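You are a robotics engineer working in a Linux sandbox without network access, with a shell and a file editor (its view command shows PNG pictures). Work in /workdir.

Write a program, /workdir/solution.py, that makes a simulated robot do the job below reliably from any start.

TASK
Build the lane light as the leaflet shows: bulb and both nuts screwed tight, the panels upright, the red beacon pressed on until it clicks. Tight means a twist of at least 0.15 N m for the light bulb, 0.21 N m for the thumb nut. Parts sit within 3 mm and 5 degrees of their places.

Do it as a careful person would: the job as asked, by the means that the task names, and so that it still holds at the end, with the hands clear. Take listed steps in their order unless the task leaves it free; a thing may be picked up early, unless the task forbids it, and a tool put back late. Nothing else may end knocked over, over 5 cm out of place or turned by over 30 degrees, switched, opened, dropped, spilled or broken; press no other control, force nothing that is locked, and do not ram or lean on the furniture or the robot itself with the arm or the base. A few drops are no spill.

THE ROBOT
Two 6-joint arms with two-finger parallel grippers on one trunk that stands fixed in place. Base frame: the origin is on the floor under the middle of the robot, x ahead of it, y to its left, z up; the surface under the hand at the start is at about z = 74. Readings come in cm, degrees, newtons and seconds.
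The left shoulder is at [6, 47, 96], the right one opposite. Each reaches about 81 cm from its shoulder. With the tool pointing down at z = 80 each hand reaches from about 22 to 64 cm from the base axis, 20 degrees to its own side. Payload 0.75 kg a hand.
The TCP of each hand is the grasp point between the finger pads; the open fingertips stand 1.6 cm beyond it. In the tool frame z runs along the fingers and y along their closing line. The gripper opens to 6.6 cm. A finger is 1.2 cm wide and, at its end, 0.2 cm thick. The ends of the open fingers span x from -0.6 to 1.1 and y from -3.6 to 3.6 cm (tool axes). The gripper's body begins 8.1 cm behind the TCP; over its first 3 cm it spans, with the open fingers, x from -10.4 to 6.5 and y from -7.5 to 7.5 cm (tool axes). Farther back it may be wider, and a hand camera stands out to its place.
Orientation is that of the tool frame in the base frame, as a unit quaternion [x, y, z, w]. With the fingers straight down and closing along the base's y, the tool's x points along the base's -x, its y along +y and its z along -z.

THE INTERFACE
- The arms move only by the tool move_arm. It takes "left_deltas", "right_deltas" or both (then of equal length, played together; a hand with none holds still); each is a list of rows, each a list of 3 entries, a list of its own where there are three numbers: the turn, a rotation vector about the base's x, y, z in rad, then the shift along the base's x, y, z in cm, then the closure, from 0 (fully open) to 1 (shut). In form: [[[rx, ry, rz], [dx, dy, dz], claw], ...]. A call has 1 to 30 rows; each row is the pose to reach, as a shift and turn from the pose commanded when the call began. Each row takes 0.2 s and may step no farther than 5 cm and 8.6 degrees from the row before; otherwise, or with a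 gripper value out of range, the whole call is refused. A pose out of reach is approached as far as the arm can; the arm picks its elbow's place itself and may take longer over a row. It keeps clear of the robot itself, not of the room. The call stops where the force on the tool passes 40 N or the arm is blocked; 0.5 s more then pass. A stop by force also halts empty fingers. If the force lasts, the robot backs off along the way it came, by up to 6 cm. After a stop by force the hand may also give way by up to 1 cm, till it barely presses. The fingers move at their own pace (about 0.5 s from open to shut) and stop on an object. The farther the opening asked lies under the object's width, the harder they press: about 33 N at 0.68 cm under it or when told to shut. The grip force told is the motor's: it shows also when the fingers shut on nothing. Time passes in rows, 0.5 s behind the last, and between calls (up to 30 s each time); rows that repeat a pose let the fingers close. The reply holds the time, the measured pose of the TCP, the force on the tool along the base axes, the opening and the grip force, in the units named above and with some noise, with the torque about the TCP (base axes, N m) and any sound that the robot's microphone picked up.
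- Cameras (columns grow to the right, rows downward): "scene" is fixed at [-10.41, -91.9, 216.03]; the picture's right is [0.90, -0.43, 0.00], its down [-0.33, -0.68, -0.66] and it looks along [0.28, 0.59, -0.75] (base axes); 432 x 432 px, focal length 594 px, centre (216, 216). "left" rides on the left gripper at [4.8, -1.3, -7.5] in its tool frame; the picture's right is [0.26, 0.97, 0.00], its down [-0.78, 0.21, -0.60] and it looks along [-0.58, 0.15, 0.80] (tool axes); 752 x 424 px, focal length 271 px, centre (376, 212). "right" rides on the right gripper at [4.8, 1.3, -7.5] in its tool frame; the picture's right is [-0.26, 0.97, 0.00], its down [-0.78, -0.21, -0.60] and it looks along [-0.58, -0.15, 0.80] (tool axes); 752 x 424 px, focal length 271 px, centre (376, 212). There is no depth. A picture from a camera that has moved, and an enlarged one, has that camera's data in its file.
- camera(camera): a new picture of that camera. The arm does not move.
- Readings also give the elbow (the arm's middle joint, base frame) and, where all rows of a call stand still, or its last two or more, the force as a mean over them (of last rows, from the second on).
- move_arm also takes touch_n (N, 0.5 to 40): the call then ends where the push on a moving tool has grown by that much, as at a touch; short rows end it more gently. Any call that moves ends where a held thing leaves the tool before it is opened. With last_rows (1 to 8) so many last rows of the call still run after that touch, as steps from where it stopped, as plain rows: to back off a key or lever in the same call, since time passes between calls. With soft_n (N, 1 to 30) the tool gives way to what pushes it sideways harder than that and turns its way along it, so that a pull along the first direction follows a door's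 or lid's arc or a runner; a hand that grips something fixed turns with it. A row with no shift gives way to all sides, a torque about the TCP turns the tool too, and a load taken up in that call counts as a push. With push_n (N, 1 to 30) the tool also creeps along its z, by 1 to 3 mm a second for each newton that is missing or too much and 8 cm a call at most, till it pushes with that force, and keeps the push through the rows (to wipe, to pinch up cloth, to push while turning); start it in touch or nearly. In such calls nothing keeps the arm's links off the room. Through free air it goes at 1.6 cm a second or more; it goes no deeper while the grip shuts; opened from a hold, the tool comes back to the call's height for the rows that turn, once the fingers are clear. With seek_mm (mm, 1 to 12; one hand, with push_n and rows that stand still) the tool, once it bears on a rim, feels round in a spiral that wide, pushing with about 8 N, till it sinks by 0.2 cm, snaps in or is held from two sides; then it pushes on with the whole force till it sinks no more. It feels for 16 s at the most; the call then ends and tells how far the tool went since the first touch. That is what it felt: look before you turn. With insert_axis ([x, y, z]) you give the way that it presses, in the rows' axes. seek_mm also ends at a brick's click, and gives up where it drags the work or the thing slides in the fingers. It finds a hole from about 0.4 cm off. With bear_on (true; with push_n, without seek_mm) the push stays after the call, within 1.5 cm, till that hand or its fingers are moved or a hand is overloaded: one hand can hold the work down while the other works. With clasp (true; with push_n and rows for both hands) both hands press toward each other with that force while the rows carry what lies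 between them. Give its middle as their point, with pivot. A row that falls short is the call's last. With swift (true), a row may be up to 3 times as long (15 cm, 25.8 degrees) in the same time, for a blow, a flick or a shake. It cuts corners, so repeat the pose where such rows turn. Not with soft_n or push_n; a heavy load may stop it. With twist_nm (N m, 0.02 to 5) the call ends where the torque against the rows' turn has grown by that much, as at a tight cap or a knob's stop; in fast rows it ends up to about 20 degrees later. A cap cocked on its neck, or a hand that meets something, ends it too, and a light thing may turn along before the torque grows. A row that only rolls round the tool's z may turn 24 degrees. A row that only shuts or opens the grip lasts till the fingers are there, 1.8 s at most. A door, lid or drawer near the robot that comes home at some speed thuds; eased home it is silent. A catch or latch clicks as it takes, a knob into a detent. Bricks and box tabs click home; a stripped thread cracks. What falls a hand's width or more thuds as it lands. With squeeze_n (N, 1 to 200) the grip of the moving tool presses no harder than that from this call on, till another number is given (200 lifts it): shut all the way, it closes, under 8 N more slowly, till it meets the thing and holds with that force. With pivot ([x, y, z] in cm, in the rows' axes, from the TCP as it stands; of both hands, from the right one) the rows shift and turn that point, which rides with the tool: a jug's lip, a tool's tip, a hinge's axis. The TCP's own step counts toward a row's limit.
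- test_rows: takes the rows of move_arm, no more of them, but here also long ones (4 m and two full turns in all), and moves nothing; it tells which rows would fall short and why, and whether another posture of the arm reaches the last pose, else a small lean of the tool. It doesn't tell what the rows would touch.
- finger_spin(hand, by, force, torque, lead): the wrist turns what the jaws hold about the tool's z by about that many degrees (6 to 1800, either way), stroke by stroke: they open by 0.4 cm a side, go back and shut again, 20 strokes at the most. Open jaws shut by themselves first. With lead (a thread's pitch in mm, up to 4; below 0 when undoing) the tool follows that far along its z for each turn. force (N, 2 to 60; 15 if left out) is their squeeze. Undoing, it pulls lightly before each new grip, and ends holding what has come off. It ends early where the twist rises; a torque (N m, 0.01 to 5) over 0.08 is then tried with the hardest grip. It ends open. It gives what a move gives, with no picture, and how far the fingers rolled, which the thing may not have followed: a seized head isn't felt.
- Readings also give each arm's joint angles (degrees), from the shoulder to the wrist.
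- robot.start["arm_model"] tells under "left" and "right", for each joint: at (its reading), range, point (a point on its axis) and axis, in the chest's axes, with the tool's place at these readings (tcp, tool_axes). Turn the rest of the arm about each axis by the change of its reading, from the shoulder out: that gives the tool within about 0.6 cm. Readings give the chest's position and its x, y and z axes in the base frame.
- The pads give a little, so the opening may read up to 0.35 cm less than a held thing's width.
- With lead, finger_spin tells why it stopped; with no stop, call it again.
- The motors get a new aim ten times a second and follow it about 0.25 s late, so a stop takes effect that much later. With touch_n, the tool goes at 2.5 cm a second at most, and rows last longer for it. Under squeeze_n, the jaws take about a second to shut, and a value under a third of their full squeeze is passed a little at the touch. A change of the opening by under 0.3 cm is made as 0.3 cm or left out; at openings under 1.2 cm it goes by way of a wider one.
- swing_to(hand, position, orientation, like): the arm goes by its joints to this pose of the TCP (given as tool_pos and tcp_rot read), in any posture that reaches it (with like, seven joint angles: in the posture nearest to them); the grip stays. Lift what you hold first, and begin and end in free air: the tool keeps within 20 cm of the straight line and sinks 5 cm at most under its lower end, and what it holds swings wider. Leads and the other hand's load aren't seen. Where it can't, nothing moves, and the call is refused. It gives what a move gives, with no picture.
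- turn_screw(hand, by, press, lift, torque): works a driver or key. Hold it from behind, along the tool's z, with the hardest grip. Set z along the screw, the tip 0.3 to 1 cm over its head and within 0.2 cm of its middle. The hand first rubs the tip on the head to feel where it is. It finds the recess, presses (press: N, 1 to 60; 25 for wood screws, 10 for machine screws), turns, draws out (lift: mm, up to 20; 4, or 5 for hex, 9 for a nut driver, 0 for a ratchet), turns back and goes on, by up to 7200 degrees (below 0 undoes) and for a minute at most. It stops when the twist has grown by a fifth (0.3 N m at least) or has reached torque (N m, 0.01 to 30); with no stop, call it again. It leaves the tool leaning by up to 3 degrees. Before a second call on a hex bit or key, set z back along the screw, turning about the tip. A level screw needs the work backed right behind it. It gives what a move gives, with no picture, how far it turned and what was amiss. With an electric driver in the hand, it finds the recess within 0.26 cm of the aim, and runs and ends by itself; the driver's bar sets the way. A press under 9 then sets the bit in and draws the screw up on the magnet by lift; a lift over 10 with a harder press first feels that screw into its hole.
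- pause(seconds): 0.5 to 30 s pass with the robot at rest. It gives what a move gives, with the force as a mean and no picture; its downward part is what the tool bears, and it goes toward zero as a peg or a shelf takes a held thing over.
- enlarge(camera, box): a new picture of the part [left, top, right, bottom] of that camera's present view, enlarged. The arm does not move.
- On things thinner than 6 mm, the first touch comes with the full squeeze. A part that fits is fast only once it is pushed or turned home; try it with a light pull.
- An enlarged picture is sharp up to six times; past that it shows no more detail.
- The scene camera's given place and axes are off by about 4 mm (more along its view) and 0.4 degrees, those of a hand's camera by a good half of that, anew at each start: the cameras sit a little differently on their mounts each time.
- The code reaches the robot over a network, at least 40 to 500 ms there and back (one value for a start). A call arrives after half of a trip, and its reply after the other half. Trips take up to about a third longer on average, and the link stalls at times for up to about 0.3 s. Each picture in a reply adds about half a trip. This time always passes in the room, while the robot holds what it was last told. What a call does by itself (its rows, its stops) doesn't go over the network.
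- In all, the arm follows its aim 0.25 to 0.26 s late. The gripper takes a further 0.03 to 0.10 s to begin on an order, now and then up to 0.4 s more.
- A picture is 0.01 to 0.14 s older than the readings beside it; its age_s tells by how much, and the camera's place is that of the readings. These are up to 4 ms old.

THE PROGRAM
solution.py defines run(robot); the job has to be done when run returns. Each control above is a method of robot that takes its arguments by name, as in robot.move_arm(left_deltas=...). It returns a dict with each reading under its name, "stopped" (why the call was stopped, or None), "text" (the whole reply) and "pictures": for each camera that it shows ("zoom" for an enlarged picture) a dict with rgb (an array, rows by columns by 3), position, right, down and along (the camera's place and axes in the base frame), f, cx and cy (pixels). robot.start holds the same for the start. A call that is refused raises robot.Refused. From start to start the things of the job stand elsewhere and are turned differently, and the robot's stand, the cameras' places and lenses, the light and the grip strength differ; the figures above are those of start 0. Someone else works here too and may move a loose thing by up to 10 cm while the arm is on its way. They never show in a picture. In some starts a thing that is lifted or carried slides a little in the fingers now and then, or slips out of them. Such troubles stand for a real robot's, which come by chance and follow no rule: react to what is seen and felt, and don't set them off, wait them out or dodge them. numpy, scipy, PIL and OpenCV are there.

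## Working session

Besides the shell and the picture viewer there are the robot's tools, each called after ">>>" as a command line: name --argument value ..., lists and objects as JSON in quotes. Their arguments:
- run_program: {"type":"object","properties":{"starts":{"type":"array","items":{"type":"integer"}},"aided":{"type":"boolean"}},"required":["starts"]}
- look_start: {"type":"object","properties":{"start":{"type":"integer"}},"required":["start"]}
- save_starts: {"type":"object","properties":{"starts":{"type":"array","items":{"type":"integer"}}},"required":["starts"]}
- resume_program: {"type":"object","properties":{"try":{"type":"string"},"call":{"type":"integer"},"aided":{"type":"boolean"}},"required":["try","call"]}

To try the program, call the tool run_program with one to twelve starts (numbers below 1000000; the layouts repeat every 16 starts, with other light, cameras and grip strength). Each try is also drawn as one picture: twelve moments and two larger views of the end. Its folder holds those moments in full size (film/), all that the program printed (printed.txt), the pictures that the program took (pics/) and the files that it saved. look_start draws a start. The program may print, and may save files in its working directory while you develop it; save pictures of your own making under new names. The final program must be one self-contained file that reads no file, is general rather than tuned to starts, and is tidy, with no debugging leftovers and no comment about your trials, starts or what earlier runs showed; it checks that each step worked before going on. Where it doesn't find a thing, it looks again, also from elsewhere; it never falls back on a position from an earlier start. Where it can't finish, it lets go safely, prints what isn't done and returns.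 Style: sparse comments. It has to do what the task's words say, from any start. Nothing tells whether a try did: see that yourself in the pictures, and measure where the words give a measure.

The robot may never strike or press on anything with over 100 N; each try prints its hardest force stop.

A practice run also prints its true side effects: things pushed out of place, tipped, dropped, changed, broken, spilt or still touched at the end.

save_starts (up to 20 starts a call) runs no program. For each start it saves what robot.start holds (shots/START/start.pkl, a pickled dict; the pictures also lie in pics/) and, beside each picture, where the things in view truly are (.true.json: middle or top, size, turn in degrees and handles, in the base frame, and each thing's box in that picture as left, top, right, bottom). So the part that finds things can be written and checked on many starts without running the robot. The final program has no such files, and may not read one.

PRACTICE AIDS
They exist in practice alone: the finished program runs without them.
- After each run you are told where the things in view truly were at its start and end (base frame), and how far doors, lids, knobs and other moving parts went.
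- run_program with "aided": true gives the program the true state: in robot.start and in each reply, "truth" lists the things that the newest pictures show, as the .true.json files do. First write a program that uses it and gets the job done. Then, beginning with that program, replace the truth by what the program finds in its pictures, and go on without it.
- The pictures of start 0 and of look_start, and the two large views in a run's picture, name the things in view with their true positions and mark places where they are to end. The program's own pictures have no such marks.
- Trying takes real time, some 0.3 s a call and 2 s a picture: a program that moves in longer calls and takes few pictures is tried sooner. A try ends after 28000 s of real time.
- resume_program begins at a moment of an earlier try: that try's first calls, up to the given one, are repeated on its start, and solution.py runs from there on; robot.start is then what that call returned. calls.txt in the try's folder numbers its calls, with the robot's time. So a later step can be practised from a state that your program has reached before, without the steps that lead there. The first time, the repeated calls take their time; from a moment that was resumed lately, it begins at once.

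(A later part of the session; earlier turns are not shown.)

```bash
cd /workdir && cat src/k_hand.py
```

```text
from j_scout import *


# ---------------------------------------------------------------- taking and leaving parts

TWIST_DOUBT = 0.12  # N m, the joints' friction in a reading


class Handler(Scout):
    def confirm(self, arm, thing):
        """Checks with the hand's camera that a thing still is where it was."""
        thing.loosen(thing.give(0.5))
        found = self.look(arm.eye, [thing], self.outline(thing))[0]
        if not found.good and not (thing.kind in PANELS and thing.parent is not self.rack and found.count >= 0.4 * found.shown):
            thing.known = thing.carried
            raise Trouble(f"the {thing.kind.name} is not where it was")

    def pick(self, thing, carry):
        arm, kind, giver = carry.arm, thing.kind, thing.parent if thing.carried else None
        drawn, body = self.lane(arm, thing.pose @ carry.grasp, thing), solids([(kind.shape, thing.pose)])

        def goal(back):
            tool = thing.pose @ carry.grasp
            return backed(arm, tool, back, drawn) if carry.way is None else eased(arm, tool @ pose(-back * carry.way))

        if not giver:
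            self.engage(arm)
        self.parked.discard(arm)
        arm.claw = 1 - opening(kind) / JAWS
        clear = kind.shape.corners[:, 2].max() - kind.grip + kind.depth
        while carry.way is not None and clear < 6 and clearance(solids([(finger_boxes(0), goal(clear))]), body) < 0:
            clear += 0.25
        arm.failures.append(goal(0))
        self.travel(arm, goal(clear + 3))
        for height in (clear + 1.0, 0.7):
            self.confirm(arm, thing)
            if height < 1:
                arm.settle(goal(clear + 0.5), TIP, within(0.2, 0.5, 2, 2))
            arm.straight(goal(height))
        self.confirm(arm, thing)
        arm.straight(goal(0.25))
        arm.settle(goal(0), TIP, within(0.12, 0.17, 1.5, 1.5), 6)
        arm.grip(0)
        T = inv(arm.pose) @ thing.pose
        askew = np.cross(T[:3, 1], [0, np.sign(T[1, 1]), 0]) * (kind in PANELS)
        if not -min(0.45, 0.6 * kind.width) < arm.gap - kind.width < 0.3 + 2 * norm(askew):
            arm.grip(opening(kind))
            raise Trouble(f"the {kind.name} was not gripped")
        arm.failures.pop()
        T = turned(T, unit(askew) * np.arcsin(norm(askew)), TIP - UP * kind.depth)
        T[1, 3] = -(T[:3, :3] @ (UP * kind.grip))[1]
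        if giver:
            self.let_go(giver)
            giver.straight(shifted(giver.pose, -7 * giver.pose[:3, 2]))
        thing.put(arm, T, spread(0.03, 0.8))
        arm.held = thing
        thing.loosen(thing.give(1.5))
        if giver:
            self.park(giver)
        else:
            self.lift_out(arm)
        thing.loosen(thing.give(0.5))
        self.look(arm.eye, [thing], self.outline(thing))

    def lift_out(self, arm):
        """Raises the held part till it is free."""
        thing, lift = arm.held, 3.5
        obstacles = self.obstacles(arm, [thing], False)
        while thing.kind in PANELS and lift < 14 and clearance(solids([(thing.kind.shape, raised(thing.pose, lift))]), obstacles) < 0.9:
            lift += 0.5
        arm.straight(eased(arm, raised(arm.pose, lift)))

    def let_go(self, arm):
        thing, arm.held = arm.held, None
        arm.relax()
        arm.grip(opening(thing.kind))

    def marks(self, seat):
        """The things that show where a seat is."""
        return [self.lamp, self.roof] if self.roof.fitted else [seat.target]

    def watch(self, arm, seat, slip):
        """Measures the held part and its target with all cameras. Returns the doubt at its tip, in cm."""
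        thing, points = arm.held, apply(seat.at(seat.mouth), seat.tip)
        thing.loosen(thing.give(slip))
        self.look(arm.eye, [thing, *self.marks(seat)], np.vstack([self.outline(thing), points]))
        views = [self.look(eye, [*self.marks(seat), thing], points, 3.0)[-1] for eye in (self.other(arm).eye, self.scene)]
        if sum(view.count - 0.6 * view.shown for view in views) < 0:
            return np.inf
        T, J = relative(seat.target, thing)
        rows = [(lever(T[:3, :3] @ point) @ J)[:2] for point in seat.tip]
        return max(np.trace(row @ self.belief.P @ row.T) for row in rows) ** 0.5

    def approach(self, arm, seat):
        """The tool's pose, as a function of the held part's height over its home; None if the arm can't get there."""
        thing = arm.held
        turn = Site(self, arm, thing, seat, holds=[inv(thing.T)]).best(0)[1]
        return None if turn is None else lambda height: seat.at(height) @ turn @ inv(thing.T)

    def align(self, arm, seat, goal):
        """Brings the held part's tip just over the mouth of its seat. Returns the doubt that is left."""
        for step in range(6):
            doubt = self.watch(arm, seat, 0.25 if step else 1.0)
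            if not self.approach(arm, seat):
                raise Trouble(f"the {arm.held.kind.name} has turned in the fingers")
            tip = apply(arm.held.T, seat.tip.mean(0) * UP)
            miss = between(arm.pose @ pose(tip), goal(seat.mouth + 0.4) @ pose(tip))
            if np.abs(miss / seat.tolerance).max() < 1 and doubt < 0.2:
                break
            if norm(miss[:3]) > 1.2:
                arm.straight(goal(seat.mouth + 1.0))
            else:
                arm.settle(goal(seat.mouth + 0.4), tip, 0.8 * seat.tolerance, 6)
        return doubt

    def sink(self, arm, goal, until, stride):
        """Lowers the held part to a height, or till it bears on something. Returns the height that it reached."""
        height, extra = arm.pose[2, 3] - goal(0)[2, 3], 0.0
        while height > until + 0.03 and extra < 0.7:
            target = goal(max(height - stride, until - 0.2) - extra)
            if arm.held.kind is NUT:
                arm.edge(target, arm.held.T[:3, 3], within(0.06, 0.15, 1.5, 9), touching=True)
            else:
                arm.straight(target, step=0.6, touching=True)
            before, height = height, arm.pose[2, 3] - goal(0)[2, 3]
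            if before - height < 0.12 or arm.pose[2, 3] > target[2, 3] + 0.7:
                extra += 0.25 + (arm.force[2] > 7)
        return height

    def enter(self, arm, seat, goal):
        """Lowers the held part into its seat, jiggling it where it catches. Returns whether it is in."""
        thing, inside = arm.held, max(seat.mouth - 1.3, seat.rest)
        slack = 0.4 * (seat.mouth - inside)
        for depth, stride, enough in (inside, 0.5, slack), (seat.rest, 2.0, 2.5 if thing.kind in PANELS else slack):
            height = self.sink(arm, goal, depth, stride)
            for strength in (1.0, 1.7):
                if height > depth + enough:
                    arm.shake(strength)
                    height = self.sink(arm, goal, depth, stride)
            if depth is inside:
                self.watch(arm, seat, 1.0)
                tips = apply(inv(seat.at()) @ thing.pose, seat.tip)
                if lean_of(thing.pose) > 5 or (tips - seat.tip)[:, 2].max() > inside + slack + 0.1:
                    return False
        return height < max(inside + slack, seat.rest + 1) and height < seat.rest + 2.5

    def insert(self, arm, seat):
        points, goal = apply(seat.at(seat.mouth), seat.tip), self.approach(arm, seat)
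        self.travel(arm, goal(seat.mouth + 3))
        self.look(arm.eye, self.marks(seat))
        for bearing, allowed in (135, 0.3), (115, 0.3), (155, 0.4), (100, 0.5), (135, np.inf):
            self.attend(arm, [goal(seat.rest)], points, bearing)
            if self.align(arm, seat, goal) <= allowed and self.enter(arm, seat, goal):
                return
            arm.straight(goal(seat.mouth + 1.5))
        raise Trouble(f"the {arm.held.kind.name} did not go in")

    def leave(self, arm, seat):
        """Opens the fingers and draws back."""
        thing = arm.held
        if seat.target:
            height = np.clip((thing.pose - seat.at())[2, 3], 0, 0 if thing.kind in (*PANELS, BEACON) else seat.rest + 0.1)
            thing.put(seat.target, raised(seat.home, height), spread([0.1, 0.1, 0.25], 1.5))
        else:
            thing.lay(thing.kind.settled(thing.pose), 0.4, 4)
        self.let_go(arm)
        self.withdraw(arm, thing)

    def withdraw(self, arm, thing=None):
        arm.straight(backed(arm, arm.pose, 4.5, self.lane(arm, arm.pose, thing)))

    def lay_down(self, arm, seat):
        thing, goal = arm.held, self.approach(arm, seat)
        self.travel(arm, goal(3.5))
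        thing.loosen(thing.give(1.0))
        self.look(arm.eye, [thing, self.lamp])
        arm.straight(goal(1.0))
        arm.settle(goal(0.7), TIP, within(0.25, 0.4, 2, 3), 4)
        self.sink(arm, goal, -0.1, 0.5)
        self.leave(arm, seat)
        self.confirm(arm, thing)

    def check(self, arm, thing, seat, rest):
        for eyes in (arm.eye, self.other(arm).eye, self.scene), (self.scene, arm.eye):
            seen = any([self.look(eye, [*self.marks(seat), thing], self.outline(thing), 3)[-1].good for eye in eyes])
            if seen and seat.bears(thing, rest):
                return
            thing.loosen(thing.give(2))
        thing.known = seen
        raise Trouble(f"the {thing.kind.name} does not sit right")

    def press(self, arm):
        """Pushes the held part straight down, harder and harder, till it is heard to snap home."""
        start, push = arm.pose, np.zeros(6)
        while "snap" not in arm.heard and push[2] > -10 and arm.force[2] < 34:
            push += np.r_[0.03 * arm.force[:2], -0.3, -0.7 * between(start, arm.pose)[3:]]
            if arm.send([arm.holding(arm.aim(nudged(start, push)))] * 2):
                break
        arm.follow([arm.q], touching=True)

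    def arc(self, thing, seat):
        """The arm, grasp, first angle and span with which a part in its seat is best turned."""
        best, angles = (-np.inf, None), np.arange(0, -360, -5)
        for tilt, arm in itertools.product(sorted(range(-60, 61, 3), key=abs), self.arms):
            hold, obstacles = grasp(thing.kind, tilt), self.obstacles(arm, [thing], False)
            tools = np.array([seat.at() @ pose(R=rot_z(a)) @ hold for a in angles])
            free = np.minimum(*(arm.chain.solve(tools + pose(UP * h) - pose())[1] for h in (0, seat.rest))) > 3
            merit = lambda span: np.log(np.clip(span, 1, 200)) - abs(tilt) / 40
            if merit(5 * free.sum()) > best[0]:
                free = [ok and np.isfinite(crowding(arm, tool, opening(thing.kind), obstacles, 0.5)) for ok, tool in zip(free, tools)]
                runs = [5 * (free[i:] + free[:i] + [False]).index(False) - 5 for i in range(len(free))]
                span = min(max(runs), 270)
                if span >= 20 and merit(span) > best[0]:
                    best = merit(span), (arm, hold, angles[np.argmax(runs)] - (max(runs) - span) / 2, span)
        if best[1] is None:
            raise Trouble(f"no hand can turn the {thing.kind.name}")
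        return best[1]

    def height(self, arm, thing, seat):
        """Measures how high a part stands over its home."""
        thing.loosen(spread([0.01, 0.01, 0.1], 0.1))
        own = self.look(arm.eye, [*self.marks(seat), thing])[-1]
        other = self.look(self.other(arm).eye, [*self.marks(seat), thing], self.outline(thing), 4)[-1]
        if not own.good and not other.good:
            thing.known = False
            raise Trouble(f"the {thing.kind.name} is not where it was")
        return thing.T[2, 3] - seat.home[2, 3]

    def screw(self, thing, seat, thread):
        """Turns a part down, stroke by stroke, till it is home and stands the twist that is asked."""
        kind, z = thing.kind, thing.T[2, 3] - seat.home[2, 3]
        arm, hold, first, span = self.arc(thing, seat)
        tool = lambda angle, z: seat.at(z) @ pose(R=rot_z(first - angle)) @ hold
        angle = lambda: (first - yaw_of(inv(seat.at()) @ arm.pose @ inv(hold)) + 40) % 360 - 40
        twist = lambda: (arm.torque + np.cross((arm.pose - seat.at())[:3, 3], arm.force) / 100)[2]

        def stroke(a, b, z, pitch, pace, **options):
            angles = np.linspace(a, b, int(abs(b - a) / pace) + 2)[1:]
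            return arm.follow([arm.aim(tool(c, z - pitch * (c - a) / 360)) for c in angles], **options)

        def prove(z):
            """The greatest twist, read at rest between small steps."""
            most = 0.0
            for a in range(0, min(span, 24), 4):
                if stroke(a, a + 4, z, 0, 1.5, touching=True):
                    break
                most = max(most, twist())
                if most > thread.twist + TWIST_DOUBT:
                    break
            return most

        self.engage(arm)
        arm.claw = 1 - opening(kind) / JAWS
        self.travel(arm, backed(arm, tool(0, z), 3, 0))
        z = self.height(arm, thing, seat)
        arm.straight(tool(0, z))
        total, due, jams, proofs, firm = 0, 0, 0, 0, False
        while proofs < 3:
            if total >= due:
                z, due = self.height(arm, thing, seat), total + 200
            if jams > 2 or total * thread.pitch / 360 > 2 * seat.rest:
                raise Trouble(f"the {kind.name} does not go down its thread")
            arm.settle(tool(0, z), TIP, within(0.12, 0.15, 1.5, 4))
            arm.grip(0, thread.squeeze)
            if firm and z < 0.6 * seat.rest:
                most = prove(z)
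                firm = most > 0.7 * thread.twist
                proofs += 3 if most > thread.twist + TWIST_DOUBT else most > thread.twist + TWIST_DOUBT / 3
                jams += firm and not proofs
            else:
                free = 360 * (z - 0.12) / thread.pitch
                end, pace = (min(span, free), 4.8) if free > 110 else (min(span, 110), 3.8)
                stopped = stroke(0, end, z, thread.pitch, pace, touching=True, twist_nm=0.2 if z < 0.6 * seat.rest else 0.3)
                firm = bool(stopped) or twist() > 0.17
                z -= thread.pitch * angle() / 360
                if stopped and z > 0.6 * seat.rest:
                    jams += 1
                    stroke(angle(), -15, z, thread.pitch, 3.8, touching=True)
            total, due = total + max(angle(), 10), 0 if firm else due
            arm.grip(opening(kind))
            thing.T[2, 3] = seat.home[2, 3] + max(z, 0)
            thing.threaded |= z < 0.4 * seat.rest
            if proofs < 3:
                stroke(angle(), 0, max(z, 0), 0, 4.8)
        arm.straight(backed(arm, arm.pose, 4, 0))
        self.check(arm, thing, seat, 0.3 * seat.rest)
```

```bash
cd /workdir && cat src/i_plan.py src/g_arm.py
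```

```text
from h_sight import *


# ---------------------------------------------------------------- planning

ROOM = Shape([slab(70, 150, 0, TABLE, NOTHING, x=84), slab(18, 70, 0, 83, NOTHING)] +
             [slab(90, 20, 0, 200, NOTHING, x=50, y=y) for y in (-86, 86)])
DETOUR = 50  # the price of a relay that only brings a part nearer


@functools.lru_cache(None)
def grasps(kind):
    """Tool poses in the part's frame, and what each costs."""
    offsets = np.array([0, -0.3, 0.3, -0.65, 0.65]) * kind.shape.halves[0, 0] if kind in PANELS else [0.0]
    turns = range(0, 180, 15) if kind is ROOF else [0]
    tilts, skews = (range(-126, 127, 9), (0, -20, 20, -40, 40)) if kind is BULB else (range(-kind.steepest, kind.steepest + 1, 6), [0])
    options = list(itertools.product(tilts, turns, offsets, skews))
    return (np.array([grasp(kind, *option) for option in options]),
            np.array([0.15 * abs(offset) + 0.05 * abs(skew) for _, _, offset, skew in options]))


def grasp(kind, tilt, turn=0, offset=0, skew=0):
    pad = [TIP[0] * min(1, 0.3 + abs(tilt) / 15), 0, TIP[2] - kind.depth]
    return pose((offset, 0, kind.grip), rot_z(turn) @ rot_y(-tilt) @ DOWN @ rot_z(skew)) @ inv(pose(pad))


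def opening(kind):
    return 6.0 if kind is BULB else min(JAWS, kind.width + 2.2)


def eased(arm, tool):
    """The tool pose, leant just so far that the arm reaches it."""
    axis = unit(np.cross(arm.chain.shoulder - tool[:3, 3], tool[:3, 2]))
    leant = (turned(tool, rad(angle) * axis, tool[:3, 3]) for angle in range(0, 30, 2))
    return next((T for T in leant if arm.chain.solve(T)[1] > 0), tool)


def backed(arm, tool, height, drawn=1.0):
    """The tool pose raised, and drawn back along the fingers."""
    return eased(arm, shifted(tool, height * (UP - drawn * (tool[:3, 2] - tool[2, 2] * UP))))


def facing(arm, place, point, pitch):
    """The tool pose that puts the hand's camera at a place, seeing a point `pitch` degrees off the fingers' line."""
    d = np.array(point) - place
    R = rot_z(deg(np.arctan2(d[1], d[0]))) @ rot_y(pitch - deg(np.arctan2(norm(d[:2]), -d[2]))) @ DOWN
    return pose(place - R @ arm.eye.mount[:3, 3], R)


def crowding(arm, tool, gap, obstacles, margin=0.6):
    """A cost that grows as the arm comes near things."""
    *links, fingers = arm.bodies(arm.chain.solve(tool)[0], gap)
    body = clearance(solids(links), obstacles)
    if body < margin:
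        return np.inf
    tips = clearance(solids([fingers]), obstacles, 1.0)
    return np.inf if tips < margin - 0.58 else 1.5 / (body + 0.1) + 0.3 / (max(tips, 0) + 0.2)


def headroom(arm, tool, obstacles, drawn):
    """The arm's least gap to things on its way up from a tool pose."""
    return min(clearance(solids(arm.chain.links(arm.chain.solve(backed(arm, tool, h, drawn))[0])[:2]), obstacles, 1.5) for h in (2.5, 5.5))


def apart(kind, first, second):
    """Whether both hands can hold a part at once with these grasps."""
    gap = lambda shapes: clearance(*(solids([(shape, g) for shape in shapes]) for g in (first, second)), 1.5)
    return first[:3, 2] @ second[:3, 2] < 0.6 and gap([HAND]) > 1.2 and all(
        gap([HAND, finger_boxes(width)]) > (1.2 if kind in PANELS else 0.3) for width in (kind.width, opening(kind)))


class Site:
    """A seat at which one arm is to take or leave a part, with the grasps that it can use there."""

    def __init__(self, planner, arm, thing, seat, ignore=(), holds=None, rolls=(0,)):
        kind = thing.kind
        self.arm, self.kind, self.seat, self.T = arm, kind, seat, seat.at(seat.rest)
        self.grasps, self.prices = grasps(kind) if holds is None else (np.array(holds), np.zeros(len(holds)))
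        self.margin = 0.6 if holds is None else 0.1
        turns = list(itertools.product(range(0, 360, kind.period or 15), rolls))
        self.turns = np.array([turned(pose(R=rot_z(a)), [rad(roll), 0, 0], UP * kind.grip) for a, roll in turns])
        self.obstacles = planner.obstacles(arm, (thing, *ignore), False)
        self.neighbours = [(t.kind.shape, t.pose) for t in planner.panels if t.known and t is not thing and not t.fitted]
        tools, self.checked = self.T @ self.turns @ self.grasps[:, None], {}
        self.costs = 0.5 * (deg(np.arccos(np.clip(-tools[..., 2, 2], -1, 1))) / 30) ** 2 + 0.8 * np.abs(turns)[:, 1]
        for height in (0, max(seat.mouth - seat.rest + 1.5, 3.5)):
            q, room = arm.chain.solve(tools + pose(UP * height) - pose())
            strain = 4 / np.maximum(room, 1) + 0.2 * (q[..., [3, 5]] ** 2).sum(-1) / 1e4
            self.costs += np.where(room > 10 * self.margin - 2, strain, np.inf)
        for tool in arm.failures if holds is None else ():
            self.costs += 3 * (norm((tools - tool)[..., :3, :] * [1, 1, 1, 0.15], axis=(2, 3)) < 0.45)
        self.bounds = self.costs.min(1)

    def crowding(self, tool, margin):
        """The cost of the things round the arm; none but the part may be between the pads."""
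        pads = solids([(Shape([slab(0.7, opening(self.kind) / 2, -1, TIP[2], FINGER, TIP[0])]), tool)])
        gap = clearance(pads, solids(self.neighbours), 0.8) if self.neighbours else 0.8
        return np.inf if gap < 0.2 else crowding(self.arm, tool, opening(self.kind), self.obstacles, margin) + 8 * (0.8 - gap)

    def best(self, g):
        """Cost and symmetric turn of the best way to use grasp g."""
        if g not in self.checked:
            best = np.inf, None
            for s in np.argsort(self.costs[g]):
                if self.costs[g, s] < best[0]:
                    tool = self.T @ self.turns[s] @ self.grasps[g]
                    cost = self.costs[g, s] + self.crowding(tool, self.margin)
                    if cost < best[0] and headroom(self.arm, tool, self.obstacles, 0) > self.margin:
                        best = cost, self.turns[s]
            self.checked[g] = best
        return self.checked[g]

    def usable(self):
        options = [(self.best(g)[0] + self.prices[g], g) for g in np.nonzero(np.isfinite(self.bounds))[0]]
        return [(cost, self.best(g)[1] @ self.grasps[g]) for cost, g in sorted(options) if np.isfinite(cost)]


class Carry:
    """One arm taking a part with a grasp to a seat, or to a meeting with the other hand. It comes from above, or along `way`."""

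    def __init__(self, arm, cost=np.inf, grasp=None, seat=None, meeting=None, way=None):
        self.arm, self.cost, self.grasp, self.seat, self.meeting, self.way = arm, cost, grasp, seat, meeting, way


def cheapest(starts, ends):
    best = Carry(None)
    for a, b in zip(starts, ends):
        bounds = a.prices + a.bounds + b.bounds
        for g in np.argsort(bounds):
            if bounds[g] + 1.2 >= best.cost:
                break
            if np.isfinite(b.best(g)[0]) and a.prices[g] + a.best(g)[0] + b.best(g)[0] < best.cost:
                best = Carry(a.arm, a.prices[g] + a.best(g)[0] + b.best(g)[0], a.best(g)[1] @ a.grasps[g], b.seat)
    return best


def price(chain):
    return sum(carry.cost + 1.5 for carry in chain)


class Planner(Sight):
    def other(self, arm):
        return self.arms[arm is self.arms[0]]

    def obstacles(self, arm, ignore=(), with_arm=True):
        bodies = [(ROOM, pose())] + [(t.kind.shape, t.pose) for t in self.things if t.known and t not in ignore]
        return solids(bodies + (self.other(arm).bodies() if with_arm else []))

    def lane(self, arm, tool, thing):
        """How far the hand draws back along its fingers, on the freest way to and from a thing."""
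        obstacles = self.obstacles(arm, [thing], False)
        return max((1.0, 0.5, 0.0), key=lambda drawn: headroom(arm, tool, obstacles, drawn))

    def route(self, arm, goal):
        """Joint readings on a free way to the goal."""
        obstacles, start = self.obstacles(arm, [arm.held]), arm.q
        bend = arm.bend((start + goal) / 2)

        def room(q):
            bodies = arm.bodies(q + bend)
            if arm.held:
                bodies.append((arm.held.kind.shape, bodies[0][1] @ arm.held.T))
            return clearance(solids(bodies), obstacles), bodies[0][1][:3, 3]

        def free(path, wanted, slope):
            for a, b in zip(path, path[1:]):
                n = int((np.abs(b - a) * [1, 1, 1, 0.4, 0.4, 0.3]).max() / 2) + 2
                for share in np.random.default_rng(0).permutation(np.linspace(0, 1, n)):
                    gap, place = room(a + (b - a) * share)
                    if gap < min(wanted, *(g - 0.3 + slope * norm(place - p) for g, p in ends)) or place[0] < 14:
                        return False
            return True

        def away(q, height, drawn=0):
            T = arm.chain.forward(q)
            lifted, spare = arm.chain.solve(shifted(T, height * (UP - drawn * (UP + T[:3, 2]))))
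            return lifted if spare > 0 else q + height * np.array([0, -1, 0, 0, 0.5, 0])

        ends, rng = [room(start), room(goal)], np.random.default_rng(1)
        exits = [(0, 0), *itertools.product((5, 10, 16, 24), (0, 1))]
        for margins in (3.0, 0.15), (1.8, 0.06), (1.0, 0.0):
            for a, b in sorted(itertools.product(exits, repeat=2), key=np.sum):
                path = [start, away(start, *a), away(goal, *b), goal]
                if free(path, *margins):
                    return path[1:]
            for _ in range(150):
                a, b = (away(q, rng.uniform(0, 20), rng.uniform(0, 1.5)) for q in (start, goal))
                via = away((start + goal) / 2, 15) + rng.normal(0, [15, 12, 15, 15, 15, 15])
                if arm.chain.solve(arm.chain.forward(via))[1] > 0 and free([start, a, via, b, goal], *margins):
                    return [a, via, b, goal]
        raise Trouble("no free way for the arm")

    def lookout(self, arm, point, places, pitch):
        """Of these camera places, the reachable one at which the arm hides least from the scene camera."""
        camera, obstacles, options = self.scene.pose, self.obstacles(arm, [arm.held], False), []
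        table = np.array([(x, y, TABLE + 3) for x in range(25, 70, 4) for y in range(-42, 50, 4)], float)
        weights = 1 + 8 * (norm(table - point, axis=1) < 16)
        for place in places:
            tool = facing(arm, np.array(place, float), point, pitch)
            q, room = arm.chain.solve(tool)
            if room > 8 and clearance(solids(arm.bodies(q, JAWS)), obstacles) > 3.5:
                hidden = cast([(s, inv(camera) @ T) for s, T in arm.bodies(q)], unit(apply(inv(camera), table)))[2] >= 0
                options.append((weights @ hidden + 0.5 * abs(norm(place - np.array(point)) - 45), tool))
        return min(options, key=lambda option: option[0])[1] if options else None

    def post(self, arm, points, busy, liked):
        """A tool pose from which this hand's camera sees the points diagonally, clear of the busy bodies."""
        middle, options = points.mean(0), []
        obstacles = [np.vstack(pair) for pair in zip(self.obstacles(arm, (), False), solids(busy))]
        for bearing, far, rise in itertools.product(range(75, 170, 10), (26, 32, 40, 50), (22, 32, 45)):
            place = middle + rot_z(arm.side * bearing) @ rot_y(-rise) @ [far, 0, 0]
            tool = facing(arm, place, middle, 26)
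            q, room = arm.chain.solve(tool)
            if room > 8 and tool[0, 3] > 16 and clearance(solids(arm.bodies(q, JAWS)), obstacles, 5) > 4.5:
                depth = cast([(shape, shifted(T, -place)) for shape, T in busy], unit(points - place))[0]
                hidden = (depth < norm(points - place, axis=1) - 1).mean()
                options.append((6 * hidden + (bearing - liked) ** 2 / 600 + far / 12 + rise / 30, tool))
        return min(options, key=lambda option: option[0])[1] if options else None

    def free_spots(self, thing, towards, reserved=(), movable=()):
        """Empty seats on the known part of the table, nearest first to some points, each with the movable things in its way."""
        kind, (lo, hi), spots = thing.kind, self.bench, []
        fixed = [(t.kind.shape, t.pose) for t in self.things if t.known and t is not thing and t not in movable]
        fixed, step = solids([*fixed, *reserved]), 3.0 if kind is BULB else 2.0
        for x, y in itertools.product(np.arange(lo[0], hi[0], step), np.arange(lo[1], hi[1], step)):
            far = sum(max(norm([x, y] - p[:2]), 45) ** 4 for p in towards) ** 0.25
            spots += [(far, x, y, yaw) for yaw in range(0, 360 if kind is BULB else kind.period or 1, 30)]
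        for _, x, y, yaw in sorted(spots):
            T = kind.resting(x, y, yaw)
            body, edge = solids([(kind.shape, T)]), apply(T, kind.shape.corners)[:, 0].min()
            if edge > lo[0] - (3 if kind is ROOF else 0) and clearance(body, fixed) > (1.2 if kind is ROOF else 2.5):
                yield Seat(None, T), [t for t in movable if clearance(body, solids([(t.kind.shape, t.pose)])) < 1.2]

    def sites(self, thing, seat, ignore=(), rolls=(0,)):
        return [Site(self, arm, thing, seat, ignore, None, rolls) for arm in self.arms]

    def meeting(self, giver, first, second):
        """A pose of a part in the air at which the two hands can hold it with these grasps."""
        taker, middle = self.other(giver), (first + second)[:3, 3] / 2
        R = Rotation.align_vectors([[0, giver.side, 0]], [unit((second - first)[:3, 2])])[0].as_matrix()
        poses = np.array([pose((x, y, 104), rot_z(yaw) @ rot_y(roll) @ R) @ pose(-middle) for x, y, yaw, roll in
                          itertools.product((30, 36, 42), (-6, 0, 6), (-20, 0, 20), range(0, 360, 10))])
        (q1, room1), (q2, room2), (_, room3) = giver.chain.solve(poses @ first), *(taker.chain.solve(poses @ second @ pose(-UP * b)) for b in (0, 6))
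        room = np.min([room1, room2, room3], axis=0)
        costs = np.abs(np.c_[q1[:, [3, 5]], q2[:, [3, 5]]]).sum(1) - np.minimum(room, 40) + 300 * (poses @ (first + second))[:, 2, 2]
        for n in np.argsort(costs):
            if room[n] > 10 and clearance(solids(giver.bodies(q1[n])[1:4]), solids(taker.bodies(q2[n]))) > 3 and all(
                    clearance(solids(arm.bodies(q[n])), self.obstacles(arm, [giver.held], False)) > 3 for arm, q in ((giver, q1), (taker, q2))):
                return poses[n]

    def handover(self, thing, starts, ends):
        """Two carries that pass a panel from hand to hand."""
        pairs = [(c1 + c2, a.arm, g1, turn @ g2) for a, b in zip(starts, ends[::-1])
                 for (c1, g1), (c2, g2) in itertools.product(a.usable(), b.usable()) for turn in b.turns]
        for cost, giver, g1, g2 in sorted(pairs, key=lambda pair: pair[0]):
            meeting = self.meeting(giver, g1, g2) if apart(thing.kind, g1, g2) else None
            if meeting is not None:
                return [Carry(giver, cost + 6, g1, meeting=meeting), Carry(self.other(giver), 0, g2, ends[0].seat, way=UP)]
        return [Carry(None)]

    def pinch(self, thing):
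        """A carry that only gets a ball out of a tight place: with the very fingertips, at the end of an arm's reach."""
        best, centre = Carry(None), thing.pose[:3, 3]
        tips = [(x, y, TIP[2]) for x in (-0.15, 0.9) for y in (-0.5 * opening(BULB), 0.5 * opening(BULB))]
        for arm, bearing, roll in itertools.product(self.arms, range(0, 360, 10), range(0, 360, 10)):
            obstacles = self.obstacles(arm, [thing], False)
            tools = np.array([pose(centre, rot_z(bearing) @ rot_y(tilt) @ rot_z(roll) @ DOWN) for tilt in range(50)]) @ pose(0.1 * UP - TIP)
            for tool in tools[arm.chain.solve(tools)[1] > 0][:6:2]:
                if apply(tool, tips)[:, 2].min() > TABLE + 0.05 and abs(tool[:3, 1] @ thing.pose[:3, 2]) < 0.6:
                    gap = min(clearance(solids(arm.chain.links(arm.chain.solve(tool)[0])), obstacles, 1.5), headroom(arm, tool, obstacles, 0))
                    cost = 2 / max(gap, 1e-3) + 2 * abs(tool[2, 1]) + sum(norm(tool - failed) < 0.4 for failed in arm.failures)
                    if gap > 0.25 and cost < best.cost:
                        best = Carry(arm, cost, inv(thing.pose) @ tool)
        return [best]

    def plan(self, thing, seat, reserved=None):
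        """The cheapest chain of carries to a seat, and the small parts in its way. With reserved space, a relay is forced."""
        first = self.sites(thing, Seat(None, thing.pose), (), range(-9, 10, 3) if thing.kind in PANELS else (0,))
        if thing is self.bulb and not any(site.usable() for site in first):
            return self.pinch(thing), []
        last = self.sites(thing, seat)
        targets = [(last, [])]
        if thing is self.bulb and self.holder.known and thing.parent is not self.holder:
            stage = self.sites(thing, self.cup)
            targets.append((stage, [cheapest(stage, last)]))
        best = [Carry(None)] if reserved else min(([cheapest(first, target)] + rest for target, rest in targets), key=price)
        if thing.kind in PANELS:
            return (best if price(best) < 22 else min(best, self.handover(thing, first, last), key=price)), []
        options = [(price(best), best, [])]
        if price(best) > (9 if len(targets) == 1 else 13):
            shoulders = [min((arm.chain.shoulder for arm in self.arms), key=lambda s: norm(s - T[:3, 3])) for T in (thing.pose, seat.at())]
            movable = [t for t in (*self.nuts, self.beacon) if t.known and not t.parent] if thing is self.roof else []
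            for tried, (spot, in_way) in enumerate(self.free_spots(thing, shoulders, reserved or (), movable)):
                score = min(option[0] for option in options)
                if tried > (400 if score > DETOUR else 60):
                    break
                middle = self.sites(thing, spot, in_way)
                onward = min(([cheapest(middle, target)] + rest for target, rest in targets), key=price)
                beyond = min(price(onward), DETOUR + tried / 10) + 1 + 5 * len(in_way)
                if beyond + 3 < score:
                    carry = cheapest(first, middle)
                    options.append((price([carry]) + beyond, [carry] + onward * int(np.isfinite(price(onward))), in_way))
        return min(options, key=lambda option: option[0])[1:]
from f_belief import *


# ---------------------------------------------------------------- arms

FRICTION = np.array([0.10, 0.10, 0.10, 0.11, 0.18, 0.10])
SAG = np.array([0.0, 0.146, 0.17, 0.6, 0.0, 0.0])
OFFSETS = np.array([0.6, 0.6, 1.1, 1.7, 1.1, 1.8])
FLEX = np.array([0.0, 0.1, 0.3, 0.3, 0.3, 0.0])
PLAY = np.array([0.12, 0.08, 0.10, 0.20, 0.15, 0.20])
SUBSETS = np.array(list(itertools.product((0.0, 1.0), repeat=6)))


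class Trouble(Exception):
    """A step that did not work and may be tried again."""


class Arm:
    """One arm. Its true pose is its reading plus joint offsets, flex and play, which the filter learns."""

    def __init__(self, robot, belief, name):
        start = robot.start
        self.robot, self.belief, self.name = robot, belief, name
        self.side = 1 if name == "left" else -1
        self.chain = Chain(start["arm_model"][name], np.array(start["chest position"]))
        self.errors, self.claw, self.held, self.heard = np.zeros(18), 0.0, None, ""
        self.slot = belief.enrol(self, np.diag(np.r_[OFFSETS, FLEX, PLAY] ** 2))
        self.q, self.failures = None, []
        self.note(start)
        self.command = self.holding(self.q)
        self.eye = Eye(belief, name, start["pictures"][name], self)

    def absorb(self, step):
        self.errors = self.errors + step
        self.pose = self.chain.forward(self.q + self.bend(self.q))

    def bend(self, q):
        return self.errors[:6] + self.errors[6:12] * self.chain.weight(q) + self.errors[12:]

    def jacobian(self):
        J, joints = np.zeros((6, len(self.belief.P))), self.chain.jacobian(self.q, self.pose[:3, 3])
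        J[:, self.slot] = np.hstack([joints, joints * self.chain.weight(self.q), joints])
        return J

    def note(self, reply):
        self.gap, self.force = reply[self.name + "_finger_gap"], np.array(reply[self.name + "_ft_force"])
        self.torque = np.array(reply[self.name + "_wrist_torque"])
        q = np.array(reply[self.name + "_joint angles"])[JOINTS]
        place = self.chain.forward(q)[:3, 3]
        J = self.chain.jacobian(q, place)[:3]
        self.sense(q + J.T @ np.linalg.solve(J @ J.T + 0.7 * np.eye(3), reply[self.name + "_tool_pos"] - place))

    def sense(self, q):
        if self.q is not None:
            moved = np.abs(q - self.q)
            self.forget(np.exp(-moved / 25 - moved.max() / 60))
        self.q = q
        self.absorb(0)

    def forget(self, kept, size=PLAY):
        """Lets the play of the joints take new values."""
        play, P = np.arange(self.slot.stop - 6, self.slot.stop), self.belief.P
        P[play] *= kept[:, None]
        P[:, play] *= kept
        P[play, play] += (1 - kept ** 2) * size ** 2
        self.errors[12:] *= kept

    def aim(self, T):
        """Joint readings that bring the true tool to T."""
        q = self.chain.solve(T)[0]
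        return q - self.bend(q - self.errors[:6])

    def bodies(self, q=None, gap=None):
        links = self.chain.links(self.q + self.bend(self.q) if q is None else q)
        return links + [(finger_boxes(self.gap if gap is None else gap), links[0][1])]

    def holding(self, q):
        """The joint command that just bears the arm's weight at q."""
        return q - SAG * self.chain.weight(q)

    def friction(self, q):
        return FRICTION + 0.1 * np.abs(self.chain.weight(q))

    @property
    def slack(self):
        return self.command - self.holding(self.q)

    def paced(self, commands):
        """The joint commands, with more of them put in where a row would step too far."""
        rows = [self.command]
        for command in commands:
            move = between(self.chain.forward(rows[-1]), self.chain.forward(command))
            n = int(max(norm(move[:3]) / 4.6, deg(norm(move[3:])) / 8))
            rows += list(np.linspace(rows[-1], command, 2 + n + (n > 0))[1:])
        return rows[1:]

    def send(self, commands, **options):
        """Goes through these joint commands. Returns why it was stopped, if it was."""
        commands = self.paced(commands)
        for i in range(0, len(commands), 30):
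            rows = [between(self.chain.forward(self.command), self.chain.forward(c)) for c in commands[i:i + 30]]
            rows = [[d[3:].tolist(), d[:3].tolist(), float(self.claw)] for d in rows]
            reply = self.robot.move_arm(**{self.name + "_deltas": rows}, **options)
            self.note(reply)
            self.heard += "".join(line for line in reply["text"].splitlines() if line.startswith("heard"))
            self.command = self.q if reply["stopped"] else commands[i:i + 30][-1]
            if self.held and self.gap < 0.4 * self.held.kind.width:
                thing, self.held = self.held, None
                thing.put(None, thing.pose, on_table(3, 30))
                thing.known = False
                raise Trouble(f"the {thing.kind.name} slipped out of the fingers")
            if reply["stopped"]:
                return reply["stopped"]
        return ""

    def follow(self, path, step=3.0, touching=False, ease=1.0, **options):
        """Goes through joint readings, leading each joint by its friction."""
        rows, q, slack = [], self.q, self.slack
        for goal in path:
            band = self.friction(goal)
            lead = np.where(np.abs(goal - q) > 0.02, np.sign(goal - q) * band, np.clip(slack, -band, band))
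            lead = np.where(lead * slack < 0, slack + ease * (lead - slack), lead)
            move = between(self.chain.forward(q), self.chain.forward(goal))
            n = int(max(norm(move[:3]) / step, deg(norm(move[3:])) / 5.5, np.abs(goal - q).max() / 5)) + 1
            rows += [(q + (goal - q) * k / n, slack + (lead - slack) * min(1, k / 2 + (n < 2))) for k in range(1, n + 1)]
            q, slack = goal, lead
        before = self.q if len(rows) <= 30 else rows[-30][0]
        stopped = self.send([self.holding(q) + lead for q, lead in rows], **options)
        if not touching:
            if stopped:
                raise Trouble(f"the {self.name} hand met something")
            sliding = (np.sign(lead) * (self.q - before) > 0.15) & (np.abs(lead) >= band)
            self.command = self.command + np.where(sliding, 0.4 * (lead - self.slack), 0)
            self.command = self.holding(self.q) + np.clip(self.slack, -1.1 * band, 1.1 * band)
        return stopped

    def straight(self, goal, step=1.5, **options):
        start, shift = self.pose, between(self.pose, goal)
        n = int(max(norm(shift[:3]) / step, deg(norm(shift[3:])) / 5)) + 1
        return self.follow([self.aim(nudged(start, shift * k / n)) for k in range(1, n + 1)], **options)

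    def edge(self, goal, point, tolerance, **options):
        """One small move of a point of the tool toward its goal, which reverses as few joints as it can."""
        now = self.pose @ pose(point)
        error = between(now, goal @ pose(point)) / tolerance
        J = self.chain.jacobian(self.q, now[:3, 3]) / tolerance[:, None]
        Js = J * SUBSETS[:, None]
        moves = np.linalg.solve(Js.transpose(0, 2, 1) @ Js + 0.02 * np.eye(6), (error @ Js)[..., None])[..., 0]
        scatter = SUBSETS * (0.02 + 0.2 * np.abs(np.sign(moves) * self.friction(self.q) - self.slack))
        cost = ((moves @ J.T - error) ** 2).sum(1) + ((scatter * norm(J, axis=0)) ** 2).sum(1)
        cost[0] = np.inf
        self.follow([self.q + moves[cost.argmin()]], **options)

    def settle(self, goal, point, tolerance, tries=10):
        """Brings a point of the tool, and the tool's turn, within tolerance."""
        for _ in range(tries):
            if np.abs(between(self.pose @ pose(point), goal @ pose(point)) / tolerance).max() < 1:
                return
            self.edge(goal, point, tolerance, ease=0.85)

    def shake(self, strength):
        """Jiggles the joints about their command, less and less, so that friction lets go."""
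        amplitude = strength * (self.friction(self.q) + [0.3, 0.0, 0.15, 0.5, 0.5, 0.5])
        phases = np.arange(10)[:, None] * np.pi * np.array([0.5, 1, 1, 1, 0.5, 1]) + [0, 0, np.pi, 0, np.pi / 2, 0]
        self.send([*(self.command + amplitude * np.cos(phases) * np.linspace(1.2, 0.5, 10)[:, None]), self.command])

    def relax(self):
        self.send([self.holding(self.q)] * 2)

    def grip(self, gap, squeeze=200):
        """Opens the fingers to this gap, or with 0 shuts them with at most this force."""
        self.claw = float(np.clip(1 - gap / JAWS, 0, 1))
        self.send([self.command] * 3, squeeze_n=squeeze)
```

```bash
cd /workdir && cat tools/dev.py tools/t_slip.py tools/lg.sh tools/mk.sh; echo ------; cat /tmp/t1.py | tail -40; ls runs | tail -12
```

```text
# ---- development only: tracing, overlays, checkpoints
import pickle, time, os, sys
np.set_printoptions(precision=2, suppress=True, linewidth=200)
class Tap:
    def __init__(s, robot):
        s._r = robot; s.start = robot.start; s.Refused = robot.Refused; s.n = 0; s.log = []; s.time = 0; s.truth = {}
    def __getattr__(s, name):
        if name.startswith('_'): raise AttributeError(name)
        def call(**k):
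            r = getattr(s._r, name)(**k); s.n += 1; s.time = r.get('time', s.time)
            s.log.append((s.n, name, k, {a: b for a, b in r.items() if a != 'pictures'}))
            t = r.get('text', '')
            extra = [l for l in t.split('\n') if l and not l.startswith(('left', 'right', 'time', 'chest', 'stop'))]
            if name not in ('camera', 'enlarge') and (r.get('stopped') or extra): LOG('   !!', (r.get('stopped') or '').split(';')[0].replace('stopped in ',''), extra)
            return r
        return call
TAP = None; LINES = []
def LOG(*a):
    LINES.append(f'[{TAP.n if TAP else 0}] ' + ' '.join(f'{x:.2f}' if isinstance(x, float) else str(x) for x in a))
def SAY(*a):
    LOG(*a); print(LINES[-1])
def six(d): return np.r_[d[:3], deg(d[3:])]
def overlay(pic, shape, T, others, im=None):
    if im is None: im = np.clip(pic.rgb * 1.25, 0, 255).astype(np.uint8).copy()
    e = Edges(pic, shape, T, others)
    if len(e.points) > 3:
        e.search(T, 3); r, w, _ = e.misfit(T, 1)
        for uv, a, b in zip(e.uv, r, w):
            cv2.circle(im, tuple(((uv - .5) * 16).astype(int).tolist()), 16, (0, 255, 0) if abs(a) < 1.3 and b > .02 else (255, 0, 0), -1, cv2.LINE_AA, 4)
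    return im
_shoot, _match, _measure, _find = Sight.shoot, Sight.match, Sight.measure, Sight.find
def shoot(self, eye, *a, **k):
    p = _shoot(self, eye, *a, **k)
    if p is not None: p.n = TAP.n; p.im = None; p.name = eye.name
    return p
def state(self):
    return dict(P=self.belief.P.astype(np.float32), arms=[(a.q, a.errors, a.gap, a.eye.T, a.eye.gains) for a in self.arms], scene=(self.scene.T, self.scene.gains),
                things=[(t.known, t.fitted, None if t.parent is None else self.belief.members.index(t.parent), t.T) for t in self.things])
STATES = {}
def measure(self, eye, picture, thing):
    if picture is None: return _measure(self, eye, picture, thing)
    STATES.setdefault(picture.n, state(self))
    before = relative(eye, thing)[0]; t = time.process_time()
    f = _measure(self, eye, picture, thing)
    LOG('    see', eye.name, thing.kind.name, 'ok' if f.good else 'NO', f'{f.count}/{f.shown}', six(twice(eye.pose[:3, :3]) @ between(before, f.T)), f'{time.process_time() - t:.1f}s')
    picture.im = overlay(picture, thing.kind.shape, f.T, self.blockers(eye, thing), picture.im)
    cv2.imwrite(f'v{picture.n:04d}_{eye.name}.jpg', picture.im[..., ::-1], [1, 85])
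    return f
def find(self, eye, picture, thing, *a, **k):
    STATES.setdefault(picture.n, state(self)); t = time.process_time(); n = TAP.n
    ok = _find(self, eye, picture, thing, *a, **k)
    LOG('  find', eye.name, thing.kind.name, ok, f'{TAP.n - n} pics {time.process_time() - t:.1f}s', thing.pose[:3, 3] if ok else '', yaw_of(thing.pose) if ok else '')
    return ok
Sight.shoot, Sight.measure, Sight.find = shoot, measure, find
def CHECK(j, name, **extra):
    st = state(j); st['P'] = j.belief.P
    st['more'] = [(a.command, a.claw, a.eye.mount, None if a.held is None else j.things.index(a.held), a in j.parked) for a in j.arms]
    st['bench'] = j.bench; st['extra'] = extra
    st['attrs'] = {k: v for k, v in vars(j).items() if k.startswith('m_')}
    start = {k: v for k, v in TAP.start.items() if k != 'pictures'}
    start['pictures'] = TAP.start['pictures']; st['start'] = start; st['n'] = TAP.n
    pickle.dump(st, open(f'ck_{name}.pkl', 'wb')); SAY('CHECK', name, f't={TAP.time:.0f}')
def RESUME(robot, path):
    st = pickle.load(open('/workdir/runs/' + path, 'rb')); now = robot.start
    robot.start = st['start']; robot.n = st['n']; j = Job(robot); j.belief.P = st['P']; j.bench = st['bench']
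    for a, (q, e, gap, T, g), (sl, cl, rd, held, parked) in zip(j.arms, st['arms'], st['more']):
        a.q, a.errors, a.gap, a.eye.T, a.eye.gains, a.command, a.claw, a.eye.mount = q, e, gap, T, g, sl, cl, rd; a.absorb(0)
        if np.abs(sl - q).max() > 9: a.command = a.holding(q) + sl
        a.held = None if held is None else j.things[held]
        if parked: j.parked.add(a)
    j.scene.T, j.scene.gains = st['scene']
    for t, (k, f, p, T) in zip(j.things, st['things']): t.known, t.fitted, t.parent, t.T = k, f, None if p is None else j.belief.members[p], T
    vars(j).update(st['attrs'])
    return j, st['extra']
_straight, _settle, _grip, _send = Arm.straight, Arm.settle, Arm.grip, Arm.send
def straight(self, goal, *a, **k):
    r = _straight(self, goal, *a, **k); LOG('  straight', self.name, six(between(goal, self.pose)), 'F', self.force); return r
def settle(self, goal, point, *a, **k):
    n = TAP.n; e = lambda: six(between(goal @ pose(point), self.pose @ pose(point))); b = e()
    r = _settle(self, goal, point, *a, **k); LOG('  settle', self.name, r, TAP.n - n, b, '->', e()); return r
def grip(self, *a, **k):
    _grip(self, *a, **k); LOG('  grip', self.name, a, 'gap', self.gap, TAP.log[-1][3][self.name + '_grip_force'])
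Arm.straight, Arm.settle, Arm.grip = straight, settle, grip
def SHOT(j, eye, points=None, pad=2.):
    return j.shoot(eye, points, pad)
def SHOW(c): return ' + '.join('NONE' if k.arm is None else f"{k.arm.name[0]}{deg(np.arccos(-k.grasp[2,2])):.0f}({k.cost:.1f})"+(f">{k.seat.at()[:2,3].round()}" if k is not c[-1] and k.seat else '') for k in c)
def WRAP(cls,name,show=lambda s,a,r:r):
    f=getattr(cls,name)
    def g(self,*a,**k):
        r=f(self,*a,**k);LOG(' ',name,show(self,a,r));return r
    setattr(cls,name,g)
WRAP(Handler,'watch',lambda s,a,r:f'{r:.2f} {six(between(a[1].at(),a[0].held.pose))[:3]} lean {deg(a[0].held.pose[:2,2])}')
WRAP(Handler,'sink',lambda s,a,r:f'to {a[2]:.2f} got {r:.2f} F {a[0].force}')
WRAP(Handler,'pick',lambda s,a,r:f'{a[0].kind.name} in hand {six(between(inv(a[1].grasp),a[0].T))}')
WRAP(Scout,'travel',lambda s,a,r:f'{a[0].name} {a[0].pose[:3,3]} miss {six(between(a[1],a[0].pose))}')
WRAP(Arm,'edge',lambda s,a,r:six(between(a[0]@pose(a[1]),s.pose@pose(a[1]))))
WRAP(Arm,'shake',lambda s,a,r:a)
WRAP(Handler,'height',lambda s,a,r:f'{r:.2f} {REL(s,a[1])}')
WRAP(Planner,'plan',lambda s,a,r:f'{a[0].kind.name} {a[1].at()[:2,3]} rest {a[1].rest} {SHOW(r[0])} {len(r[1])}')
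WRAP(Handler,'arc',lambda s,a,r:f'{r[0].name} tilt {lean_of(r[1]@pose(R=DOWN)):.0f} {r[2:]}')
WRAP(Handler,'check',lambda s,a,r:f'{a[1].kind.name} {REL(s,a[1],a[2].target)}')
def send(self,commands,**k):
    r=_send(self,commands,**k)
    if 'twist_nm' in k or self.claw==1 and not self.held and len(commands)<5 or len(commands)==2 and self.held: LOG('   send',self.name,len(commands),'F',self.force,'T',self.torque,'gap',self.gap,self.pose[:3,3],deg(self.pose[:2,2]))
    return r
Arm.send=send
_print=print
def print(*a):
    if not str(a[0]).startswith('['): LOG('PRINT',*a);a=(f'[{TAP.n}]',)+tuple(str(x)[:110] for x in a)
    _print(*a)
_fit_next=Job.fit_next
def fit_next(self,kind,thread):
    LOG('STEP',kind.name,f't={TAP.time:.0f}')
    try: _fit_next(self,kind,thread)
    finally: open('log.txt', 'w').write('\n'.join(LINES) + '\n')
Job.fit_next=fit_next
def traced(body):
    def run(robot):
        global TAP
        TAP = Tap(robot); t = time.time()
        try: body(TAP)
        except Exception:
            import traceback; SAY(traceback.format_exc()[-900:])
        finally:
            LOG('end: sim', TAP.time, 'real', time.time() - t, 'cpu', time.process_time())
            open('log.txt', 'w').write('\n'.join(LINES) + '\n')
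            pickle.dump((TAP.log, STATES, {k: v for k, v in robot.start.items()}), open('log.pkl', 'wb'))
    return run
def REL(j,t,target=None):
    T=inv((target or j.lamp).pose)@t.pose
    return np.r_[T[:3,3],deg(T[:2,2])]
def TXT(r): return [l for l in r["text"].split("\n") if l and not l.startswith(("left","right","time","chest","stopped"))]
WRAP(Rescuer,'salvage',lambda s,a,r:'none' if not r.arm else f"{r.arm.name} {r.cost:.1f} at {r.grasp[:3,3]} z {r.grasp[:3,2]} way {r.way}")
def TRUE(t):
    c=apply(t.pose,t.kind.shape.middle)
    tr=[x for l in TAP.log[-2:] for x in l[3].get('truth') or () if t.kind.name in x['name']]
    tr=min(tr,key=lambda x:norm(x['centre']-c)) if tr else None
    return f"{t.kind.name} {c} lean {lean_of(t.pose):.0f}"+(f" TRUE {tr['centre']} tilt {tr['tilt']}" if tr else '')
WRAP(Job,'relocate',lambda s,a,r:'FOUND '+TRUE(a[0]))
WRAP(Rescuer,'examine',lambda s,a,r:f'{TRUE(a[0].held)} grip at {inv(a[0].held.T)[:3,3]} z {a[0].held.T[2,:3]}')
WRAP(Rescuer,'pass_over',lambda s,a,r:f'{TRUE(a[0])} by {a[0].parent.name} at {inv(a[0].T)[:3,3]} z {a[0].T[2,:3]}')
WRAP(Rescuer,'regrip')
WRAP(Job,'put_aside')
WRAP(Rescuer,'shove',lambda s,a,r:TRUE(a[0]))
class Claws:
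    def __init__(s,v): s.v=list(v)
    def __float__(s): return s.v.pop(0) if len(s.v)>1 else s.v[0]
PENDING={};_send2=Arm.send
def send2(self,commands,**k):
    if self.held in PENDING and len(commands)>6:
        t=self.held;n=PENDING.pop(t);LOG('DROP',t.kind.name,n)
        commands=(self.paced(commands)+[commands[-1]]*9)[:n+3];self.claw=Claws([1.]*n+[1-(t.kind.width+1.2)/JAWS])
        _send(self,commands);self.claw=1.;_send(self,[self.command]*5)
    return _send2(self,commands,**k)
Arm.send=send2
#!/bin/bash
# lg.sh run start from to [grep -v pattern]
awk -v a=$3 -v b=$4 '{n=substr($1,2,length($1)-2)+0; if(n>=a && n<=b) print}' /workdir/runs/$1_start$2/log.txt | grep -v -E "${5:-zzzz}" | sed -E 's/ +/ /g; s/\[ /[/g; s/ [0-9.]+s$//' | cut -c1-${C:-170}
#!/bin/bash
cd /workdir; python3 tools/build.py src/[a-z]_*.py tools/dev.py $1 && python3 -m py_compile solution.py
------
class Claws:
    def __init__(s,v): s.v=list(v)
    def __float__(s): return s.v.pop(0) if len(s.v)>1 else s.v[0]
PENDING={};_send2=Arm.send
def send2(self,commands,**k):
    if self.held in PENDING and len(commands)>6:
        t=self.held;n=PENDING.pop(t);LOG('DROP',t.kind.name,n)
        commands=(self.paced(commands)+[commands[-1]]*9)[:n+3];self.claw=Claws([1.]*n+[1-(t.kind.width+1.2)/JAWS])
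        _send(self,commands);self.claw=1.;_send(self,[self.command]*5)
    return _send2(self,commands,**k)
Arm.send=send2
def body(robot):
    j=Job(robot);j.survey();rng=np.random.default_rng(int(abs(robot.start['left_tool_pos'][0])*1000))
    for t in j.panels: PENDING[t]=int(rng.integers(0,4))
    for kind in PANELS:
        if not j.persist(7,j.fit_next,kind,None): SAY('GAVE UP');break
    j.persist(3,j.finish)
run=traced(body)
031_start4
031_start9
032_start10
032_start2
032_start7
032_start8
033_start0
033_start11
033_start13
033_start3
033_start4
033_start7
```

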